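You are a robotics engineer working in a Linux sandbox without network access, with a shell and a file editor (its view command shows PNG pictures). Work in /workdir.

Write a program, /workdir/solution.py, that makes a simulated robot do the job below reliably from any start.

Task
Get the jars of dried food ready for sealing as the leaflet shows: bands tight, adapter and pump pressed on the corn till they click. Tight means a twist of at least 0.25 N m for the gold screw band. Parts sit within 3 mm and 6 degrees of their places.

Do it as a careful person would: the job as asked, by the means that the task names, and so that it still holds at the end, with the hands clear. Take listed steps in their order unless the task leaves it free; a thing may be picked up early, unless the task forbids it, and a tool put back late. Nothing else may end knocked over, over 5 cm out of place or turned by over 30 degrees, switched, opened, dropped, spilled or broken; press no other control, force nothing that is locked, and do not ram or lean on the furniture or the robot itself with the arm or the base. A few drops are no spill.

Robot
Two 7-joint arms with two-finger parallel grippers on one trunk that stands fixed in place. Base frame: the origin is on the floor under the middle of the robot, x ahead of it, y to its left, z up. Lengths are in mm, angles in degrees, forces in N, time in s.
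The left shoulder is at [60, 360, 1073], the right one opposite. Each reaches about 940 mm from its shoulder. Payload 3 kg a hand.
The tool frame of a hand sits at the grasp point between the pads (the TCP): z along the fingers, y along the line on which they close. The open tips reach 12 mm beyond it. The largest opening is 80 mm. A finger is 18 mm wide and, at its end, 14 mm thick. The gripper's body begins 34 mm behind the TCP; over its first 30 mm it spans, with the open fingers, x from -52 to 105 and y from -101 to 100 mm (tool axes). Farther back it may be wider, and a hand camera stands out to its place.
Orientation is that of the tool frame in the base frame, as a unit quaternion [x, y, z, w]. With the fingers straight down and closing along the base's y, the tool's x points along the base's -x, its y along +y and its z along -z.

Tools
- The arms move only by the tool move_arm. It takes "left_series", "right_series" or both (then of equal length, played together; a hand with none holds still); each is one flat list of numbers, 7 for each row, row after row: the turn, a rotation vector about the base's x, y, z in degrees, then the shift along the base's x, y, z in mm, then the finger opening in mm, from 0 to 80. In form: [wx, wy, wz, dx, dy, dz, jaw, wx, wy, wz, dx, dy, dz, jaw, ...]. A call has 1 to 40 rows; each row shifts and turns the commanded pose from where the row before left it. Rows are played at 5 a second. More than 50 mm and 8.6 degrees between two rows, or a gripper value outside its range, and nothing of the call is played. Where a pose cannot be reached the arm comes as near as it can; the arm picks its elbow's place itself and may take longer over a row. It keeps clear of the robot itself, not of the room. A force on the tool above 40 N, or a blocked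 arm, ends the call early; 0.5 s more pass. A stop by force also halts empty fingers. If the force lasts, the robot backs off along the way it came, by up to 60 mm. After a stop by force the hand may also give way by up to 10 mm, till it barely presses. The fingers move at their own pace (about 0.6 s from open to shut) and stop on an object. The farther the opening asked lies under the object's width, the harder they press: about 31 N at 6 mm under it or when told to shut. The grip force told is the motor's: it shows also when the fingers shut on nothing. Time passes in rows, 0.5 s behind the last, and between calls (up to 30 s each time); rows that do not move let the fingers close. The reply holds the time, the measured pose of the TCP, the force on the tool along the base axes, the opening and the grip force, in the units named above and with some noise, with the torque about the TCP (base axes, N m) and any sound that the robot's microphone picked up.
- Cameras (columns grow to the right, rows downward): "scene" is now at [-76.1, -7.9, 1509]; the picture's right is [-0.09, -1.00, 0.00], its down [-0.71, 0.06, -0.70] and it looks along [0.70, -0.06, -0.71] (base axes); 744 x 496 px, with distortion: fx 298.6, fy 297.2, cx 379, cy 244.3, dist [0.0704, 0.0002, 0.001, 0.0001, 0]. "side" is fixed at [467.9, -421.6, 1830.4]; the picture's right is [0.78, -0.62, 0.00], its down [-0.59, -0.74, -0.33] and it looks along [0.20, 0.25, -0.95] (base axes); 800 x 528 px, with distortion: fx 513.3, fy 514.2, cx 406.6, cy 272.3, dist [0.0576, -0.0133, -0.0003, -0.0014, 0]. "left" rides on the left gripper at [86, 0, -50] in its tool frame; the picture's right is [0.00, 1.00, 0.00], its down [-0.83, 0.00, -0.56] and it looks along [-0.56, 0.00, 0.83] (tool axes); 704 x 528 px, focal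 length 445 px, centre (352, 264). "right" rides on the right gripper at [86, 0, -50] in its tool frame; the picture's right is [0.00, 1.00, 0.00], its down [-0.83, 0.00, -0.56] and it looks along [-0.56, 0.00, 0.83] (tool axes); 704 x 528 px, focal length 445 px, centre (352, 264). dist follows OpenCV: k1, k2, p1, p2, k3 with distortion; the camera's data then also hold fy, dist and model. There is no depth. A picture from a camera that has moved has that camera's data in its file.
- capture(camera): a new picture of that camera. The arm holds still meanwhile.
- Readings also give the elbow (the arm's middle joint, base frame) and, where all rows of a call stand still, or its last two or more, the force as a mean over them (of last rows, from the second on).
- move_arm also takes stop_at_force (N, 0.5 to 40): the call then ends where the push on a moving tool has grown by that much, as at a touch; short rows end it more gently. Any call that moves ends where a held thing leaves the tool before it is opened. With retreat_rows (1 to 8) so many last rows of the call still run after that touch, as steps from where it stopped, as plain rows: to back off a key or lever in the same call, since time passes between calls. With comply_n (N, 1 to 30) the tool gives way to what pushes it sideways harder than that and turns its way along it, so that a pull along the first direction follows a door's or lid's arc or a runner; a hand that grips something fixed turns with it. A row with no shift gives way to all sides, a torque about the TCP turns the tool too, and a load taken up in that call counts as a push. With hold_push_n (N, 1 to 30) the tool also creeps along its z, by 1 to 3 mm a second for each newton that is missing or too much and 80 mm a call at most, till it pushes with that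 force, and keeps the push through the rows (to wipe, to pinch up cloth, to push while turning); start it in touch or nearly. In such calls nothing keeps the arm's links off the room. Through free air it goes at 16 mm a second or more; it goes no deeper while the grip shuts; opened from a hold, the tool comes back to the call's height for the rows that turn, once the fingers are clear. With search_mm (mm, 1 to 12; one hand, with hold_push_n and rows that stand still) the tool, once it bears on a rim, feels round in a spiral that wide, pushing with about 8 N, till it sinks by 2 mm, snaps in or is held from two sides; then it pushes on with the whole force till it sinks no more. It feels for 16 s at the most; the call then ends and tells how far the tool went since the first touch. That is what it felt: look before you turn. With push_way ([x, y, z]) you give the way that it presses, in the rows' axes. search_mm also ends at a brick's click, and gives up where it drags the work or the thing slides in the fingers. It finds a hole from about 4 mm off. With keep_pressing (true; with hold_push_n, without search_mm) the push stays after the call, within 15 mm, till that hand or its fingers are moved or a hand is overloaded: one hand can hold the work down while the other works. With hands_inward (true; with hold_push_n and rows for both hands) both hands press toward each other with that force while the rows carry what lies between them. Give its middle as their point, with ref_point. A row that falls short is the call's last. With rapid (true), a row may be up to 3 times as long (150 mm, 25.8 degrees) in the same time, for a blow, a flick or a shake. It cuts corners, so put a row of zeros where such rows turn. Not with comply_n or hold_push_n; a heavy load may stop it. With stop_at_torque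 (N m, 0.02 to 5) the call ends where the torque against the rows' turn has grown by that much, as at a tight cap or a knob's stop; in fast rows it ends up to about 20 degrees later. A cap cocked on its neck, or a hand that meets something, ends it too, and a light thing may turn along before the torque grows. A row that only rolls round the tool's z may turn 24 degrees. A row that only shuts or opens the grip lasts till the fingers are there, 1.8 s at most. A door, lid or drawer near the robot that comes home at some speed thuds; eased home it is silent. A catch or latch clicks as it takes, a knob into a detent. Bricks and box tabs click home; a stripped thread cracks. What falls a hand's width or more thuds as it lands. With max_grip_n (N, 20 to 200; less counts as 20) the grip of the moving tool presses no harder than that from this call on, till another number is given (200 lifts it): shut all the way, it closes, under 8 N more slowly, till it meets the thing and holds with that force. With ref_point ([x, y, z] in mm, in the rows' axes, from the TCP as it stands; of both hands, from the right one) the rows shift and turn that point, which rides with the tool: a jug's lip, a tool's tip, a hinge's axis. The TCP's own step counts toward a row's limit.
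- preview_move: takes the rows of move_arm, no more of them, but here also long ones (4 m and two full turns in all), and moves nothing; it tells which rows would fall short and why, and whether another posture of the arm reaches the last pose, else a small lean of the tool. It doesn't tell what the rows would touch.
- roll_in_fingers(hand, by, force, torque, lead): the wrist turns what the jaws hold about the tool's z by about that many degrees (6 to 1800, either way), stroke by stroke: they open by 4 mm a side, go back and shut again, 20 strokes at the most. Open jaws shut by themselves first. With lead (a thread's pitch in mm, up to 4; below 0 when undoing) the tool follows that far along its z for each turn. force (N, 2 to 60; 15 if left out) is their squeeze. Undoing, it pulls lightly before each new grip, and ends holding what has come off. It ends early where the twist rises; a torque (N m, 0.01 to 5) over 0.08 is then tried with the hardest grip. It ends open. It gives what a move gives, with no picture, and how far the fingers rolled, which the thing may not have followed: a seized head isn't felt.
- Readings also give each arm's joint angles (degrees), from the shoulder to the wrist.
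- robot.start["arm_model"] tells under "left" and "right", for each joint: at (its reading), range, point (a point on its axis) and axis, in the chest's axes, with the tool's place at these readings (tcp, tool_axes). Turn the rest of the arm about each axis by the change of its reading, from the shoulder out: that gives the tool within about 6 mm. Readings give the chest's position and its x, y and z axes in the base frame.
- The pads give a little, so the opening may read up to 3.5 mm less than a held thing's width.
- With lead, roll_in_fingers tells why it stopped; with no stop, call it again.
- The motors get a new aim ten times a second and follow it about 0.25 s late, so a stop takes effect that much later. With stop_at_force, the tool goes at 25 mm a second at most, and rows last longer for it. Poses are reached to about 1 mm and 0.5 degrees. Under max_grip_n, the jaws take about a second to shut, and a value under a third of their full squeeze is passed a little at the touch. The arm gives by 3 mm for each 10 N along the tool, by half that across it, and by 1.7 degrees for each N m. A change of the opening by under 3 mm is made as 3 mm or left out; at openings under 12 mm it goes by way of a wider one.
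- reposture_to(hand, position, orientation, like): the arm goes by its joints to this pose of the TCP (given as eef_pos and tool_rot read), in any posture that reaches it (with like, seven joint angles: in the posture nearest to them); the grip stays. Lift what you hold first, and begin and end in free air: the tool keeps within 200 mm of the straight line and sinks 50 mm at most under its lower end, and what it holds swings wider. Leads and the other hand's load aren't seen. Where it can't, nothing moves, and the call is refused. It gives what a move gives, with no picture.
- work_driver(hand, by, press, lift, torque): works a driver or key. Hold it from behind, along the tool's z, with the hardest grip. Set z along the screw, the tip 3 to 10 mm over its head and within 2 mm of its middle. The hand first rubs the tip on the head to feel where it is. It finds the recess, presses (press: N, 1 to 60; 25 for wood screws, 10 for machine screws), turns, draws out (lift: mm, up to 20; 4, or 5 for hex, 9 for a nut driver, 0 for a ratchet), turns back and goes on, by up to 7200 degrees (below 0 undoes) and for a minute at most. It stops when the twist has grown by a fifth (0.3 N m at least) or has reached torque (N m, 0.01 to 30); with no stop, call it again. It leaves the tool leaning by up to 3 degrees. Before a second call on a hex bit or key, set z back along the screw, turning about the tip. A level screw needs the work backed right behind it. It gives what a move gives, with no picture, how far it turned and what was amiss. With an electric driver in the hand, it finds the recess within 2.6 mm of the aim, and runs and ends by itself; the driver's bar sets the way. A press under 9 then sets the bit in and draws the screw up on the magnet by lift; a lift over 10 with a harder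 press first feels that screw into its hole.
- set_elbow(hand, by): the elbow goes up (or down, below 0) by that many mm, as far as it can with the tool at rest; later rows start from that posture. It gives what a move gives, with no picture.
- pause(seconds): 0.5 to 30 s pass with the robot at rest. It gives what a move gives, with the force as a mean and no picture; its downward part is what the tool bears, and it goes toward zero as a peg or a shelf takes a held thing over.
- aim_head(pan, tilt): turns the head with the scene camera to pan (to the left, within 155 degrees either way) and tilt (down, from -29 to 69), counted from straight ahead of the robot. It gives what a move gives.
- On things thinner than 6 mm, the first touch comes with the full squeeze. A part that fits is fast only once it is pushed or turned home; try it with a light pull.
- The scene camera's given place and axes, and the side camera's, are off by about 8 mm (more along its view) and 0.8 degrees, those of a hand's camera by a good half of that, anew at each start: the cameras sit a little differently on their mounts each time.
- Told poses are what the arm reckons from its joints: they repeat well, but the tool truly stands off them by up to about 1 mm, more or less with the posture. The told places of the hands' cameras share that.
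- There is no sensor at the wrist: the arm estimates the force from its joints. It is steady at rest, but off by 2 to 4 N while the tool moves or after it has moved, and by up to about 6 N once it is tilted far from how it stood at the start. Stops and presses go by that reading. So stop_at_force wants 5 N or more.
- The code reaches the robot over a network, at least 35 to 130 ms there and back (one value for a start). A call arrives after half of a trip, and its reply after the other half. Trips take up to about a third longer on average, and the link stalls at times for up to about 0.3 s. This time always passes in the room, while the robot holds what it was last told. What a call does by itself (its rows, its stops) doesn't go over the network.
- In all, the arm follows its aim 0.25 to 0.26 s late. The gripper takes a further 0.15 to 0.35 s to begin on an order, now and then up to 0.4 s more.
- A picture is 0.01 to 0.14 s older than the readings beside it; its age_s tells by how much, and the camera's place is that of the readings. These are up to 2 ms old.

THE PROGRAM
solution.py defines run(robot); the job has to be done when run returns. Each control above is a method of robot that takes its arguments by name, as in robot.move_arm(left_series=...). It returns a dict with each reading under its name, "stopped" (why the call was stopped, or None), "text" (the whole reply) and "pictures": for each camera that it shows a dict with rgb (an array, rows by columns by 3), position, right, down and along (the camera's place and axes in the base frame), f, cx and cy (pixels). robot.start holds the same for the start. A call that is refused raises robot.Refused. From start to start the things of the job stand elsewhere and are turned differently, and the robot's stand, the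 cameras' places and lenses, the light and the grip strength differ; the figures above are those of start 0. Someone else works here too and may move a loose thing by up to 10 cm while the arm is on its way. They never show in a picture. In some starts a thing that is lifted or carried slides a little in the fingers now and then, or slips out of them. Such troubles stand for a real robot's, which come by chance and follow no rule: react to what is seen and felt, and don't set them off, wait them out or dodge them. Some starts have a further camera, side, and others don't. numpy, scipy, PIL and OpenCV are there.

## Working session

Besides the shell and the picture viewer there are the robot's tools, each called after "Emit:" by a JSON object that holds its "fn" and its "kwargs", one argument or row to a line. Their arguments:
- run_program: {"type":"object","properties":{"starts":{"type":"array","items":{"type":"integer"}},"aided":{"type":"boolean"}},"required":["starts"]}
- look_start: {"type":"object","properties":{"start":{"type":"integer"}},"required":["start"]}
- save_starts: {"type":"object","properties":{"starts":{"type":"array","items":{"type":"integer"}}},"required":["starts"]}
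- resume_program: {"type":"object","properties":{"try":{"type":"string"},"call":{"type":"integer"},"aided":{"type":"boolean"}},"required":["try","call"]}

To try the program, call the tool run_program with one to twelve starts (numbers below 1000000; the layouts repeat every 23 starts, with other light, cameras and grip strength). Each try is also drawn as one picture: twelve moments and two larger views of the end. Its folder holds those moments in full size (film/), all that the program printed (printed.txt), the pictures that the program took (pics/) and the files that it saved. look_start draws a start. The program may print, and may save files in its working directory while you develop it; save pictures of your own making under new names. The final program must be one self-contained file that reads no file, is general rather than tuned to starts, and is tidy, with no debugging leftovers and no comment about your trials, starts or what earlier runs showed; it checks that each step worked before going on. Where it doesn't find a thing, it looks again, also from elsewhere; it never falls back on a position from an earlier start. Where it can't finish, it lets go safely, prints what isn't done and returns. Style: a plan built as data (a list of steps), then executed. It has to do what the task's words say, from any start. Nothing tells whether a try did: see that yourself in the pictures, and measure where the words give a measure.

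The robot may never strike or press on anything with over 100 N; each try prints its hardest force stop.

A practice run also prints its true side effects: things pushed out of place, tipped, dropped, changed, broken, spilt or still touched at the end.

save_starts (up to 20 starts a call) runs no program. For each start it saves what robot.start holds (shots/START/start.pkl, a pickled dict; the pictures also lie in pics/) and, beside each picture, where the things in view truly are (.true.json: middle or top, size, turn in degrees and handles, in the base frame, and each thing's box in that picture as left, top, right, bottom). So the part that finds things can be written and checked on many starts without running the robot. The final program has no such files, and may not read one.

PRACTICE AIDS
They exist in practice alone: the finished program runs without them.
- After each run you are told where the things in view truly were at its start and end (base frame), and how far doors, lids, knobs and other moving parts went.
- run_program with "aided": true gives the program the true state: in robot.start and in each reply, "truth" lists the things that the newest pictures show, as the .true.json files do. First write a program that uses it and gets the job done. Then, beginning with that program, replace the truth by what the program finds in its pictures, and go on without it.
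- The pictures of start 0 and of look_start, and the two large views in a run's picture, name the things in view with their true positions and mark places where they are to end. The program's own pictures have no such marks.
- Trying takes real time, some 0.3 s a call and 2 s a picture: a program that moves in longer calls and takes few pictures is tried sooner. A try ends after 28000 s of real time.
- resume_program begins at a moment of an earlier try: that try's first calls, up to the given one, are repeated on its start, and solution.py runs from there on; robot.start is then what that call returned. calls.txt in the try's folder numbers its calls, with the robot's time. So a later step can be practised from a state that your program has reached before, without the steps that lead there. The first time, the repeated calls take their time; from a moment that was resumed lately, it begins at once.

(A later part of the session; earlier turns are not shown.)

```bash
cd /workdir/dev; cat p1.py
```

```text
"""Gets four jars of dried food ready for sealing, in the order of the leaflet.

Lengths are in mm, angles in degrees and forces in N, all in the robot's base frame.
"""
from collections import Counter
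from dataclasses import dataclass, field, replace
from itertools import dropwhile, product

import cv2
import numpy as np
from scipy.optimize import least_squares
from scipy.spatial.transform import Rotation

UP = np.array([0.0, 0.0, 1.0])
FLAT = np.eye(3)[:2]

# ---------------------------------------------------------------------------------------------
# The parts
# ---------------------------------------------------------------------------------------------

TABLE = 740.0           # height of the table's top
TRAY = 4.4              # a tray's floor over the table
TRAY_RIM = 11.0
TRAY_HALF = (166.0, 155.0)
LID_STAND = 12.0        # a lid's stand over the tray
PUMP_STAND = 4.0        # the foot of the upright pump over the tray, in its stand or beside it
BOARD = 19.0            # the holder's board over the table
THREAD = 4.8            # how far a band goes down as it is screwed on
COCKED = (18.0, 21.5)   # the tilts of a band that hangs on the lid's edge
RING_PITCH = 114.6
RING_CORNERS = {"peas": (-1, 1), "corn": (-1, -1), "carrots": (1, 1), "beets": (1, -1)}
FOODS = tuple(RING_CORNERS)
PARTS = Counter(FOODS, absorber=4, lid=4, band=3, adapter=1, pump=1)

# How high each part's foot ends over the board.
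LEVELS = {**dict.fromkeys(FOODS, 0.0), "absorber": 68.0, "lid": 96.7, "band": 84.0,
          "adapter": 80.2, "pump": 121.2}

# Colour classes: ranges of hue and saturation in the plane (log R/G, log B/G).
COLOURS = {
    "wood": (-62, -44, 0.27, 0.66),
    "gold": (-105, -63, 0.20, 1.30),
    "teal": (152, 200, 0.16, 0.50),
    "peas": (-128, -93, 0.35, 2.00),
    "corn": (-92, -64, 0.40, 2.00),
    "carrots": (-50, -15, 0.35, 2.00),
    "beets": (-5, 45, 0.15, 2.00),
    "peas ring": (-140, -108, 0.45, 2.00),
    "corn ring": (-104, -69, 0.50, 3.00),
    "carrots ring": (-62, -35, 0.60, 3.00),
    "beets ring": (22, 60, 0.40, 2.00),
}
WOOD_CHROMA = np.array([0.26, -0.36], np.float32)
SEEN = 0.62             # how well a thing's edges have to match a picture


@dataclass(frozen=True)
class Shape:
    """A round part, as circles (radius, height, ...) about its axis.

    A slope is that of the surface's normal: 90 along the axis, 0 straight out.
    """
    hull: tuple         # (radius, height): their convex hull is the outline
    rims: tuple         # (radius, height, slope): edges on the surface
    patches: tuple      # (radius, height, slope, colour): what it looks like
    beside: tuple       # (radius, height, colour): where that colour has to end
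    height: float
    crisp: float        # the share of its edges that a good picture shows

    @property
    def radius(self):
        return max(radius for radius, _ in self.hull)


def jar_shape(food):
    return Shape(hull=((36.6, 5), (36.6, 71), (34.8, 80), (34.2, 91), (32.3, 97.3)),
                 rims=((32.3, 97.3, 90), (29.6, 98, 90), (30.5, 64, 90),
                       (36.8, 25, 0), (36.8, 50, 0)),
                 patches=tuple((r, 66, 90, c) for r in (8, 17, 25) for c in (food, "grainy")),
                 beside=((48, 66, food), (52, 66, "grainy")), height=98, crisp=0.7)


def ring_shape(food):
    colour = food + " ring"
    return Shape(hull=((43.7, 0), (43.7, 18.5)), rims=((43.7, 18.5, 90),),
                 patches=((41.5, 18.5, 90, colour),),
                 beside=((57, 10, colour),), height=18.5, crisp=0.9)


SHAPES = {
    "absorber": Shape(hull=((18, 1.5), (18, 14.5), (16.6, 16)),
                      rims=((18, 5, 0), (18, 11, 0)),
                      patches=((5, 16, 90, "bright"), (13, 16, 90, "bright")),
                      beside=((23, 9, "bright"),), height=16, crisp=0.85),
    "lid": Shape(hull=((33.9, 0.8), (33.5, 3)), rims=((29.6, 3, 90), (26.6, 1.8, 90)),
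                 patches=tuple((r, 3, 90, "gold") for r in (6, 15, 24, 31)),
                 beside=((41, 3, "gold"),), height=3, crisp=0.9),
    "band": Shape(hull=((36.2, 0.5), (36, 14.5), (34.8, 17)), rims=((28.5, 17, 90),),
                  patches=((32, 17, 90, "gold"),),
                  beside=((8, 9, "gold"), (48, 9, "gold")), height=17, crisp=0.95),
    "adapter": Shape(hull=((42.8, 1), (42.7, 18), (39.7, 25)),
                     rims=((5.5, 49.5, 90), (16.15, 51, 90)),
                     patches=((11, 51, 90, "teal"), (26, 30, 90, "teal"), (36, 26, 90, "teal")),
                     beside=((56, 14, "teal"),), height=51, crisp=0.85),
    "stand": Shape(hull=((26.6, 0), (26.6, 19)), rims=((17.2, 19, 90), (26.6, 19, 90)),
                   patches=((22, 19, 90, "teal"),),
                   beside=((38, 10, "teal"),), height=19, crisp=0.85),
    "lid stand": Shape(hull=((18, 0), (18, LID_STAND)), rims=(), patches=(), beside=(),
                       height=LID_STAND, crisp=1),
    "pump": Shape(hull=((11, 10), (20, 22), (20.2, 41), (20.2, 76.5), (20, 97), (17, 100)),
                  rims=((20.2, 41, 0), (20.2, 76.5, 0), (8, 100.5, 90), (17, 100, 90)),
                  patches=((20, 30, 0, "white"), (20, 48, 0, "teal"), (20, 69, 0, "teal"),
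                           (20, 88, 0, "white"), (13, 100, 90, "white"), (3, 100, 90, "teal")),
                  beside=((31, 58, "teal"),), height=100, crisp=0.75),
    **{food: jar_shape(food) for food in FOODS},
    **{food + " ring": ring_shape(food) for food in FOODS},
}


@dataclass(eq=False)
class Thing:
    """A part and its pose: the middle of its foot, and the axis from there to its top."""
    kind: str
    foot: np.ndarray
    axis: np.ndarray = field(default_factory=UP.copy)
    edges: float = 0.0      # how well its edges matched the picture: about 1 at best
    colour: float = 0.0     # how well its colours did

    @property
    def shape(self):
        return SHAPES[self.kind]

    @property
    def middle(self):
        return self.at(self.shape.height / 2)

    @property
    def top(self):
        return self.at(self.shape.height)

    @property
    def tilt(self):
        return float(np.degrees(np.arccos(min(self.axis[2], 1))))

    @property
    def score(self):
        return 2 * self.edges + self.colour

    def at(self, height):
        return self.foot + height * self.axis

    def over(self, point, rise=0.0):
        """The same thing with its foot over a point, and higher by rise."""
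        return replace(self, foot=at_height(point, self.foot[2] + rise))

    def overlaps(self, other):
        """Whether the two claim the same place, as seen from above."""
        if {self.kind, other.kind} == {"pump", "stand"}:
            return False
        mine, theirs = (np.linspace(t.at(0.2 * t.shape.height), t.at(0.85 * t.shape.height), 5)
                        for t in (self, other))
        gap = np.linalg.norm((mine[:, None] - theirs)[..., :2], axis=-1).min()
        return gap < 0.75 * (self.shape.radius + other.shape.radius)

    def skin(self):
        """Points on its surface, for keeping clear of it."""
        circles = list(self.shape.hull) + [rim[:2] for rim in self.shape.rims]
        for (r0, h0), (r1, h1) in zip(self.shape.hull, self.shape.hull[1:]):
            circles += [(max(r0, r1), h) for h in np.arange(h0 + 12, h1, 12)]
        circles += [(r / 2, h) for r, h in (self.shape.hull[0], self.shape.hull[-1])]
        rounds = [self.at(h) + r * spokes(self.axis, 20) for r, h in circles]
        return np.concatenate(rounds + [[self.foot]])


# ---------------------------------------------------------------------------------------------
# Geometry
# ---------------------------------------------------------------------------------------------

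def unit(v):
    return v / np.maximum(np.linalg.norm(v, axis=-1, keepdims=True), 1e-9)


def turn(rotation_vector):
    return Rotation.from_rotvec(rotation_vector, degrees=True).as_matrix()


def turn_between(before, after):
    return Rotation.from_matrix(after @ before.T).as_rotvec(degrees=True)


def heading(degrees):
    angle = np.radians(degrees)
    return np.stack([np.cos(angle), np.sin(angle), 0 * angle], -1)


def bearing(v):
    return float(np.degrees(np.arctan2(v[1], v[0])))


def wrap(degrees):
    return (degrees + 180) % 360 - 180


def apart(a, b):
    """The distance of two points as seen from above."""
    return float(np.hypot(a[0] - b[0], a[1] - b[1]))


def at_height(point, z):
    return np.array([point[0], point[1], z], float)


def spokes(axis, count):
    """Unit vectors evenly spread round an axis."""
    first = unit(np.cross([0, 1, 0] if abs(axis[2]) > 0.7 else UP, axis))
    flat = heading(np.arange(count) * 360 / count)
    return flat[:, :1] * first + flat[:, 1:2] * np.cross(axis, first)


def grid(xs, ys, z):
    x, y = np.meshgrid(xs, ys, indexing="ij")
    return np.stack([x, y, np.full(x.shape, float(z))], -1)


@dataclass(frozen=True, eq=False)
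class Pose:
    """A place and an orientation of the tool."""
    position: np.ndarray
    rotation: np.ndarray

    def shifted(self, by):
        return Pose(self.position + by, self.rotation)

    def backed(self, by):
        """The pose drawn back along the fingers."""
        return self.shifted(-by * self.rotation[:, 2])

    def raised_to(self, z):
        return Pose(at_height(self.position, max(z, self.position[2])), self.rotation)

    def turned(self, rotation_vector, pivot):
        change = turn(rotation_vector)
        return Pose(pivot + change @ (self.position - pivot), change @ self.rotation)

    def to_base(self, points):
        return self.position + points @ self.rotation.T

    def to_tool(self, points):
        return (points - self.position) @ self.rotation

    def holding(self, thing):
        """The thing in the tool's frame."""
        return replace(thing, foot=self.to_tool(thing.foot), axis=thing.axis @ self.rotation)

    def carrying(self, load):
        """The load in the base frame."""
        return replace(load, foot=self.to_base(load.foot), axis=self.rotation @ load.axis)


@dataclass(frozen=True, eq=False)
class Slab:
    """A rectangle on the table: a tray or the holder's board. middle is level with its edge."""
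    middle: np.ndarray
    yaw: float
    half: tuple = (118.0, 115.0)

    def point(self, x, y):
        return self.middle + x * heading(self.yaw) + y * heading(self.yaw + 90)

    def distance(self, points):
        """How far these points lie outside of it, as seen from above."""
        return (abs((points - self.middle) @ turn(self.yaw * UP))[..., :2] - self.half).max(-1)

    def skin(self, inset=0.0):
        corners = [self.point(x * (self.half[0] - inset), y * (self.half[1] - inset))
                   for x, y in ((1, 1), (-1, 1), (-1, -1), (1, -1), (1, 1))]
        return np.concatenate([np.linspace(a, b, 80) for a, b in zip(corners, corners[1:])])


def ring_of(holder, food):
    return Thing(food + " ring", holder.point(*np.multiply(RING_CORNERS[food], RING_PITCH / 2)))


# ---------------------------------------------------------------------------------------------
# Seeing
# ---------------------------------------------------------------------------------------------

def chroma(rgb):
    logs = np.log(cv2.GaussianBlur(rgb.astype(np.float32), (0, 0), 0.9) + 6)
    return logs[..., [0, 2]] - logs[..., [1]]


def colour_cast(pictures):
    """The colour of the light as a camera shows it, judged by the wood in its pictures."""
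    tones = np.concatenate([chroma(rgb)[(rgb.max(-1) < 245) & (rgb.max(-1) > 70)][::7]
                            for rgb in (picture["rgb"] for picture in pictures)])
    wood = np.array([0.34, -0.48])
    for reach in (0.2, 0.12, 0.1):
        near = np.linalg.norm(tones - wood, axis=1) < reach
        if near.any():
            wood = np.median(tones[near], axis=0)
    return (wood - WOOD_CHROMA).astype(np.float32)


class View:
    """A hand camera's picture. mount corrects the camera's told place: a shift and a turn."""

    def __init__(self, picture, mount, cast):
        self.picture = picture
        self.rgb = np.asarray(picture["rgb"])
        self.focal = picture["f"]
        self.centre = np.array([picture["cx"], picture["cy"]])
        self.cast = cast
        self.remount(mount)
        lab = cv2.cvtColor(self.rgb.astype(np.float32) / 255, cv2.COLOR_RGB2Lab)
        self.lab = cv2.GaussianBlur(lab, (0, 0), 0.8)
        self.slopes = [cv2.Sobel(self.lab, -1, *order, scale=1 / 8) for order in ((1, 0), (0, 1))]
        tone = chroma(self.rgb) - cast
        self.hue = np.degrees(np.arctan2(tone[..., 1], tone[..., 0]))
        self.saturation = np.linalg.norm(tone, axis=-1)
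        self.clear = np.pad(np.ones(np.array(self.hue.shape) - 6, np.float32), 3)
        self.masks = {}

    def remount(self, mount):
        told = np.array([self.picture[key] for key in ("right", "down", "along")])
        self.place = np.asarray(self.picture["position"]) + mount[:3] @ told
        self.axes = turn(mount[3:]) @ told

    def project(self, points):
        local = (points - self.place) @ self.axes.T
        return local[..., :2] / np.maximum(local[..., 2:], 1.0) * self.focal + self.centre

    def without(self, clouds):
        """The clear part of the picture, less what lies behind these clouds of points."""
        clear = self.clear.copy()
        for points in clouds:
            pixels = np.clip(self.project(points), -3000, 3000).astype(np.int32)
            cv2.fillConvexPoly(clear, cv2.convexHull(pixels), 0)
            cv2.polylines(clear, [cv2.convexHull(pixels)], True, 0, 7)
        return clear

    def hide(self, *clouds):
        self.clear = self.without(clouds)

    def mask(self, colour):
        if colour not in self.masks:
            self.masks[colour] = self.classify(colour).astype(np.float32)
        return self.masks[colour]

    def classify(self, colour):
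        light = self.lab[..., 0]
        if colour == "grainy":
            along, across = (slope[..., 0] / (light + 15) for slope in self.slopes)
            xx, yy, xy = (cv2.GaussianBlur(m, (0, 0), 4)
                          for m in (along * along, across * across, along * across))
            return xx + yy - np.hypot(xx - yy, 2 * xy) > 0.0004
        if colour == "bright":
            around = cv2.blur(cv2.blur(light, (111, 111)), (111, 111))
            return self.mask("white") * (light > np.minimum(1.08 * around, 98))
        if colour == "white":
            warm = (abs(wrap(self.hue + 60)) < 70) & (self.saturation < 0.17)
            return ((warm | (self.saturation < 0.11)) & (light > 25)) | (self.rgb.min(-1) > 232)
        low, high, pale, deep = COLOURS[colour]
        return (((self.hue - low) % 360 < high - low)
                & (self.saturation > pale) & (self.saturation < deep))


def sample(image, pixels):
    """The image's values at any array of pixel positions; zero outside of it."""
    flat = np.clip(pixels.reshape(-1, 2), -9, 9999).astype(np.float32)
    table = np.resize(flat, (len(flat) // 512 + 1, 512, 2))
    values = cv2.remap(image, table, None, cv2.INTER_LINEAR).reshape(-1, *image.shape[2:])
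    return values[:len(flat)].reshape(pixels.shape[:-1] + image.shape[2:])


def facing(view, points, out, axis, slope):
    normal = out * np.cos(np.radians(slope)) + axis * np.sin(np.radians(slope))
    return (unit(view.place - points) * normal).sum(-1)


def colour_match(view, shape, feet, axis):
    """How well the colours fit a part at each of these places: 1 at best."""
    out = spokes(axis, 16)
    feet = feet[..., None, :]
    counts = {}
    for radius, height, slope, colour in shape.patches:
        points = feet + radius * out + height * axis
        pixels = view.project(points)
        faces = facing(view, points, out, axis, slope) > 0.25
        shown = faces * sample(view.clear, pixels)
        count = np.sum([shown * sample(view.mask(colour), pixels), shown, faces], -1)
        counts[colour] = counts.get(colour, 0) + count
    match = np.min([hits / np.maximum(shown, 0.6 * due + 1)
                    for hits, shown, due in counts.values()], axis=0)
    spill = 0
    for radius, height, colour in shape.beside:
        pixels = view.project(feet + radius * out + height * axis)
        shown = sample(view.clear, pixels)
        share = (shown * sample(view.mask(colour), pixels)).sum(-1) / (shown.sum(-1) + 1)
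        spill = np.maximum(spill, share)
    return match * (1 - spill ** 2)


def outline(view, thing, count=90):
    """Points on the edges that a thing should show, and their normals in the picture."""
    out = spokes(thing.axis, 72)
    cloud = np.concatenate([thing.at(h) + r * out for r, h in thing.shape.hull])
    pixels = view.project(cloud)
    order = cv2.convexHull(pixels.astype(np.float32), returnPoints=False)[:, 0]
    order = np.append(order, order[0])
    sides = np.diff(pixels[order], axis=0)
    run = np.append(0, np.cumsum(np.linalg.norm(sides, axis=1) + 1e-6))
    marks = (np.arange(count) + 0.5) * run[-1] / count
    points = [np.stack([np.interp(marks, run, c) for c in cloud[order].T], -1)]
    tangents = [sides[np.searchsorted(run, marks) - 1]]
    for radius, height, slope in thing.shape.rims:
        rim = thing.at(height) + radius * out
        faces = facing(view, rim, out, thing.axis, slope) > 0.2
        pixels = view.project(rim)
        points.append(rim[faces])
        tangents.append((np.roll(pixels, -1, 0) - np.roll(pixels, 1, 0))[faces])
    return np.concatenate(points), unit(np.concatenate(tangents))[:, ::-1] * [1, -1]


def edge_strength(view, pixels, normals):
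    """How strongly the picture changes along the normals, and not across them."""
    du, dv = (sample(slope, pixels) for slope in view.slopes)
    along = np.linalg.norm(du * normals[..., :1] + dv * normals[..., 1:], axis=-1)
    across = np.linalg.norm(du * normals[..., 1:] - dv * normals[..., :1], axis=-1)
    return np.maximum(along - 1.5 * across, 0) * (sample(view.clear, pixels) > 0.99)


def match_edges(view, thing, reach):
    """Pairs the outline with edges about reach pixels off: points, normals, pixels, share."""
    points, normals = outline(view, thing)
    pixels = view.project(points)
    offsets = np.arange(-2 * reach, 2 * reach + 0.1, 0.25)
    strength = edge_strength(view, pixels[:, None] + offsets[:, None] * normals[:, None],
                             normals[:, None])
    strength = cv2.GaussianBlur(strength, (7, 1), 1.5)
    peak = np.zeros(strength.shape, bool)
    peak[:, 1:-1] = (strength[:, 1:-1] > strength[:, :-2]) & (strength[:, 1:-1] >= strength[:, 2:])
    merit = peak * (strength > 0.6) * np.sqrt(strength) * np.exp(-0.5 * (offsets / reach) ** 2)
    found = merit.max(1) > 0
    offset = offsets[merit.argmax(1)]
    shown = max((sample(view.clear, pixels) > 0.99).sum(), 0.5 * len(points))
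    share = (found & (abs(offset) < 1.3)).sum() / shown / thing.shape.crisp
    return points[found], normals[found], (pixels + offset[:, None] * normals)[found], share


def slide_to_edges(view, thing, reach, ways=FLAT):
    """The thing, shifted along the given ways to where its outline meets most edges."""
    points, normals = outline(view, thing, 60)
    steps = np.linspace(-reach, reach, 2 * min(int(reach / 0.7), 12) + 1)
    shifts = np.array(list(product(steps, repeat=len(ways)))) @ ways
    strength = edge_strength(view, view.project(points + shifts[:, None]), normals)
    return replace(thing, foot=thing.foot + shifts[(strength / (strength + 2)).sum(1).argmax()])


def fit(view, thing, doubt=(30, 30, 0, 0, 0, 10), axes=np.eye(3)):
    """Fits a thing's outline to a picture. doubt: about its place along and turn about the axes."""
    doubt = np.maximum(doubt, 0.01)
    guess, pivot = thing, thing.middle

    def moved(points, change):
        return pivot + axes @ change[:3] + (points - pivot) @ turn(axes @ change[3:]).T

    change = np.zeros(6)
    for reach in (3, 2, 1.5, 1):
        points, normals, pixels, _ = match_edges(view, thing, reach)
        first = pivot + (points - pivot - axes @ change[:3]) @ turn(axes @ change[3:])
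        now = view.project(points)
        rows = np.stack([((view.project(moved(first, change + step)) - now) * normals).sum(1) * 100
                         for step in np.eye(6) / 100], 1)
        misses, step = ((pixels - now) * normals).sum(1), np.zeros(6)
        for _ in range(5):
            weighted = rows.T * 0.3 / (1 + ((misses - rows @ step) / (0.5 * reach)) ** 2)
            step = np.linalg.solve(weighted @ rows + np.diag(doubt ** -2),
                                   weighted @ misses - change / doubt ** 2)
        change = change + step
        thing = replace(guess, foot=moved(guess.foot, change),
                        axis=turn(axes @ change[3:]) @ guess.axis)
    return replace(thing, edges=match_edges(view, thing, 1)[3],
                   colour=float(colour_match(view, thing.shape, thing.foot, thing.axis)))


def sharpest(things):
    return max(things, key=lambda thing: thing.edges)


def sight(view, thing, reach=10):
    """The thing as a picture shows it, within reach of where it should be; None if it does not."""
    guesses = [slide_to_edges(view, thing, reach)]
    best = sharpest(fit(view, guess) for guess in [thing] + guesses)
    if thing.kind == "pump":
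        guesses.append(slide_to_edges(view, thing, reach, view.axes[:2]))
    if best.edges < SEEN or thing.foot[2] < TABLE + BOARD or thing.kind == "pump":
        askew = sharpest(fit(view, guess, (30, 30, 5, 5, 5, 10)) for guess in guesses)
        best = askew if askew.edges > best.edges + 0.15 else best
    if thing.kind in ("lid", "absorber") and best.edges + best.colour < 1.05:
        return None
    return best if best.edges >= SEEN else None


def sight_band(view, place):
    """A band on a jar, whether it is home, on the thread, on the lid or cocked; else None."""
    level = [fit(view, slide_to_edges(view, place.over(place.foot, THREAD * step), 5))
             for step in range(4)]
    tilted = [Thing("band", place.at(2 * THREAD), turn(tilt * way) @ UP)
              for tilt, way in product(COCKED, spokes(UP, 16))]
    cocked = [fit(view, slide_to_edges(view, band, 5), (30, 30, 0, 3, 3, 10)) for band in tilted]
    best = sharpest(level + cocked)
    return best if best.edges >= SEEN else None


def end_match(view, pump):
    """How well the picture shows the pump's two ends, which tell the way it points."""
    points, normals = outline(view, pump)
    ends = abs((points - pump.foot) @ pump.axis - 58) > 38
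    strength = edge_strength(view, view.project(points[ends]), normals[ends])
    return (strength / (strength + 2)).mean()


def right_way_round(views, thing):
    """A lying pump looks much the same from either end: this tries both."""
    if thing.kind != "pump" or thing.axis[2] > 0.5:
        return thing
    return max(thing, replace(thing, foot=thing.at(117), axis=-thing.axis), key=lambda pump: sum(
        end_match(view, fit(view, slide_to_edges(view, pump, 3))) for view in views))


def resting_poses(kind):
    """The ways a part may rest: the height of its middle over the floor, and its axis."""
    shape = SHAPES[kind]
    rises = {"lid": (0, LID_STAND), "pump": (PUMP_STAND,)}.get(kind, (0,))
    poses = [(shape.height / 2 + rise, UP) for rise in rises]
    if kind == "pump":
        poses += [(shape.radius, heading(angle)) for angle in range(0, 360, 15)]
    return poses


def find(view, kind, floors, most=8):
    """What looks like this kind of part and rests on one of these floor points."""
    shape = SHAPES[kind]
    guesses = []
    for height, axis in resting_poses(kind):
        middles = floors + height * UP
        middles = middles[(sample(view.clear, view.project(middles)) > 0)
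                          & (unit(view.place - middles)[:, 2] > 0.3)]
        feet = middles - axis * shape.height / 2
        if kind == "pump":
            feet = feet[sample(view.mask("teal"), view.project(feet + 58 * axis))
                        + abs(axis[2]) > 0]
        match = colour_match(view, shape, feet, axis) if len(feet) else np.zeros(1)
        for _ in range(most):
            best = match.argmax()
            if match[best] < 0.4:
                break
            gaps = np.linalg.norm(feet - feet[best], axis=1)
            level_with_it = (gaps < 0.6 * shape.radius) & (match > match[best] - 0.04)
            guesses.append(Thing(kind, feet[level_with_it].mean(0), axis, colour=match[best]))
            match[gaps < 1.3 * shape.radius] = 0
    guesses = sorted(guesses, key=lambda guess: -guess.colour)[:2 * most]
    things = [fit(view, slide_to_edges(view, guess, 8)) for guess in guesses]
    return [thing for thing in things if thing.edges > 0.7 and thing.colour > 0.45]


def find_parts(views, kinds, floors):
    """The parts that these pictures show. Of two in one place, the one seen more often counts."""
    sightings = [[thing for kind in kinds for thing in find(view, kind, floors)] for view in views]

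    def support(thing):
        return thing.score + sum(
            max([other.score - 1.5 for other in seen if other.kind == thing.kind
                 and np.linalg.norm(other.foot - thing.foot) < 4], default=0)
            for seen in sightings)

    kept = []
    for thing in sorted(sum(sightings, []), key=support, reverse=True):
        if not any(thing.overlaps(other) for other in kept):
            kept.append(right_way_round(views, thing))
    return kept


def find_holder(view):
    """Where the colours of the holder's four rings match best, and how well: 1 at best."""
    step = 4
    feet = grid(np.arange(400, 1050, step), np.arange(-500, 450, step), TABLE + BOARD)
    maps = {food: colour_match(view, SHAPES[food + " ring"], feet, UP).astype(np.float32)
            for food in FOODS}
    found = []
    for yaw in range(0, 360, 2):
        match = 0
        for food in FOODS:
            x, y, _ = ring_of(Slab(np.zeros(3), yaw), food).foot / step
            match = match + cv2.warpAffine(maps[food], np.array([[1, 0, -y], [0, 1, -x]]),
                                           feet.shape[1::-1]) / len(FOODS)
        match = cv2.GaussianBlur(match, (0, 0), 0.6)
        found.append((Slab(feet.reshape(-1, 3)[match.argmax()], yaw), float(match.max())))
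    return max(found, key=lambda entry: entry[1])


def rings_in(view, holder, reach, rise):
    """The rings that a picture shows well, each fitted by itself."""
    rings = {food: fit(view, slide_to_edges(view, ring_of(holder, food), reach),
                       (30, 30, rise, 0, 0, 0)) for food in FOODS}
    return {food: ring for food, ring in rings.items() if ring.edges > 0.5 and ring.colour > 0.4}


def holder_under(rings):
    """The holder's pose that goes with two or more of its rings."""
    seen = np.array([complex(*ring.foot[:2]) for ring in rings.values()])
    model = np.array([complex(*RING_CORNERS[food]) for food in rings]) * RING_PITCH / 2
    yaw = np.angle(np.vdot(model - model.mean(), seen))
    middle = (seen - model * np.exp(1j * yaw)).mean()
    return Slab(np.array([middle.real, middle.imag, TABLE + BOARD]), np.degrees(yaw))


def calibrate(views, holder):
    """The camera's mount and the holder's pose that explain the rings in all these pictures."""
    def unpack(values):
        return values[:6], Slab(holder.middle + [*values[6:8], 0], holder.yaw + values[8])

    def misses(values, pairs):
        mount, board = unpack(values)
        errors = [mount / [5, 5, 8, 0.6, 0.6, 0.6]]
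        for view, food, offsets, normals, pixels in pairs:
            view.remount(mount)
            seen = view.project(ring_of(board, food).foot + offsets)
            errors.append(((seen - pixels) * normals).sum(1))
        return np.concatenate(errors)

    values = np.zeros(9)
    for reach, rise in ((20, 8), (6, 2), (2, 0.5)):
        mount, board = unpack(values)
        pairs = []
        for view in views:
            view.remount(mount)
            for food, ring in rings_in(view, board, reach, rise).items():
                points, normals, pixels, _ = match_edges(view, ring, 1)
                top = points[:, 2] > ring.middle[2]
                pairs.append((view, food, points[top] - ring.foot, normals[top], pixels[top]))
        result = least_squares(misses, values, args=(pairs,), loss="soft_l1", f_scale=0.5)
        values = result.x
    return (*unpack(values), len(pairs), float(np.median(abs(result.fun))))


def find_tray(views, cells):
    """Where a tray's rim best parts the wood from the rest on a grid, and how well: 1 at best."""
    step = cells[1, 0, 0] - cells[0, 0, 0]
    shown = [sample(view.clear, view.project(cells)) for view in views]
    votes = [1 - 2 * sample(view.mask("wood"), view.project(cells)) for view in views]
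    metal = (np.multiply(shown, votes).sum(0) / np.maximum(sum(shown), 1)).astype(np.float32)
    around = grid(*[np.arange(-250 // step, 250 // step + 1) * step] * 2, 0)
    found = []
    for yaw in range(180):
        outside = Slab(np.zeros(3), yaw, TRAY_HALF).distance(around)
        template = -np.sign(outside) * (abs(outside) < 12)
        match = cv2.filter2D(metal, -1, template, borderType=cv2.BORDER_CONSTANT)
        tray = Slab(cells.reshape(-1, 3)[match.argmax()], yaw, TRAY_HALF)
        found.append((tray, float(match.max() / abs(template).sum())))
    return max(found, key=lambda entry: entry[1])
```

```bash
cd /workdir; python -c "
from PIL import Image
import glob
for d in sorted(glob.glob('runs/051_start*')):
    print(d, Image.open(d+'/film.png').size, Image.open(sorted(glob.glob(d+'/film/*'))[-1]).size, sorted(glob.glob(d+'/film/*'))[-1][-12:])
"
```

```text
runs/051_start100 (1280, 1000) (640, 400) /11_965s.png
runs/051_start101 (1280, 1000) (640, 400) /11_852s.png
runs/051_start102 (1280, 1000) (640, 400) /11_787s.png
runs/051_start103 (1280, 1000) (640, 400) /11_771s.png
runs/051_start104 (1280, 1000) (640, 400) 11_1020s.png
runs/051_start105 (1280, 1000) (640, 400) /11_772s.png
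runs/051_start106 (1280, 1000) (640, 400) /11_730s.png
runs/051_start107 (1280, 1000) (640, 400) /11_964s.png
runs/051_start108 (1280, 1000) (640, 400) /11_896s.png
runs/051_start109 (1280, 1000) (640, 400) 11_1032s.png
runs/051_start110 (1280, 1000) (640, 400) 11_1642s.png
runs/051_start111 (1280, 1000) (640, 400) /11_889s.png
```

View /workdir/runs/051_start110/film.png

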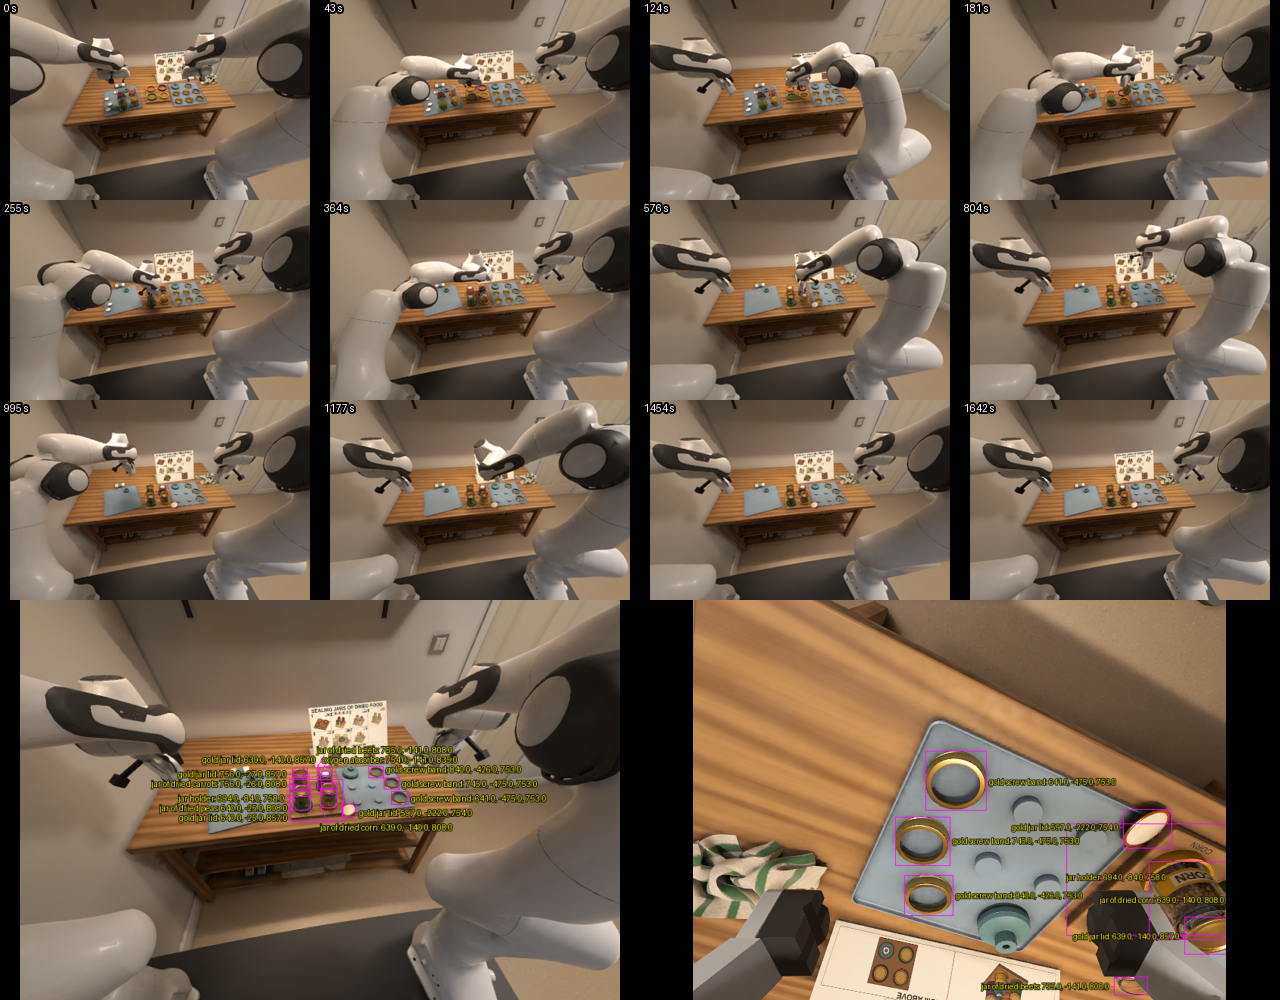

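```bash
cd /workdir; cat > dev/ends.py <<'E'
import sys,glob
from PIL import Image, ImageDraw
ds=sorted(glob.glob('/workdir/runs/%s_start*'%sys.argv[1]))
W,H=420,330
im=Image.new('RGB',(W*4,H*((len(ds)+3)//4)))
for i,d in enumerate(ds):
    ps=sorted(p for p in glob.glob(d+'/pics/*.*') if not p.endswith('json'))
    f=Image.open(sorted(glob.glob(d+'/film/*'))[-1]).convert('RGB').crop((180,70,460,290)).resize((W,H),Image.LANCZOS)
    ImageDraw.Draw(f).text((4,4),d[-8:],fill='yellow')
    im.paste(f,(W*(i%4),H*(i//4)))
    print(d,[p.split('/')[-1] for p in ps[-6:]])
im.save('/workdir/dev/ends_%s.png'%sys.argv[1])
E
python dev/ends.py 051; tail -15 runs/051_start111/calls.txt | cut -c1-150
```

```text
/workdir/runs/051_start100 ['473_left.png', '480_left.png', '491_left.png', '493_left.png', '495_left.png', '497_left.png']
/workdir/runs/051_start101 ['421_right.png', '427_right.png', '434_right.png', '437_left.png', '442_left.png', '450_left.png']
/workdir/runs/051_start102 ['409_right.png', '414_right.png', '423_right.png', '427_left.png', '432_left.png', '441_left.png']
/workdir/runs/051_start103 ['404_right.png', '410_right.png', '419_right.png', '422_left.png', '428_left.png', '435_left.png']
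/workdir/runs/051_start104 ['498_left.png', '507_left.png', '517_left.png', '519_left.png', '521_left.png', '523_left.png']
/workdir/runs/051_start105 ['401_right.png', '406_right.png', '414_right.png', '417_left.png', '422_left.png', '431_left.png']
/workdir/runs/051_start106 ['378_right.png', '384_right.png', '393_right.png', '396_left.png', '402_left.png', '409_left.png']
/workdir/runs/051_start107 ['466_left.png', '476_left.png', '486_left.png', '488_left.png', '490_left.png', '492_left.png']
/workdir/runs/051_start108 ['448_right.png', '450_right.png', '452_right.png', '455_left.png', '460_left.png', '470_left.png']
/workdir/runs/051_start109 ['487_left.png', '494_left.png', '504_left.png', '506_left.png', '508_left.png', '510_left.png']
/workdir/runs/051_start110 ['744_right.png', '747_right.png', '749_right.png', '751_right.png', '753_right.png', '755_right.png']
/workdir/runs/051_start111 ['426_right.png', '436_right.png', '439_left.png', '449_left.png', '454_left.png', '461_left.png']
401 860.0 s move_arm
402 860.0 s capture
403 863.8 s move_arm
404 865.7 s move_arm
405 866.7 s move_arm
406 874.6 s move_arm
407 874.7 s capture
408 876.0 s move_arm
409 877.3 s move_arm
410 879.5 s move_arm
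411 881.1 s move_arm
412 883.3 s move_arm
413 884.8 s move_arm
414 884.9 s capture
415 889.0 s move_arm
```

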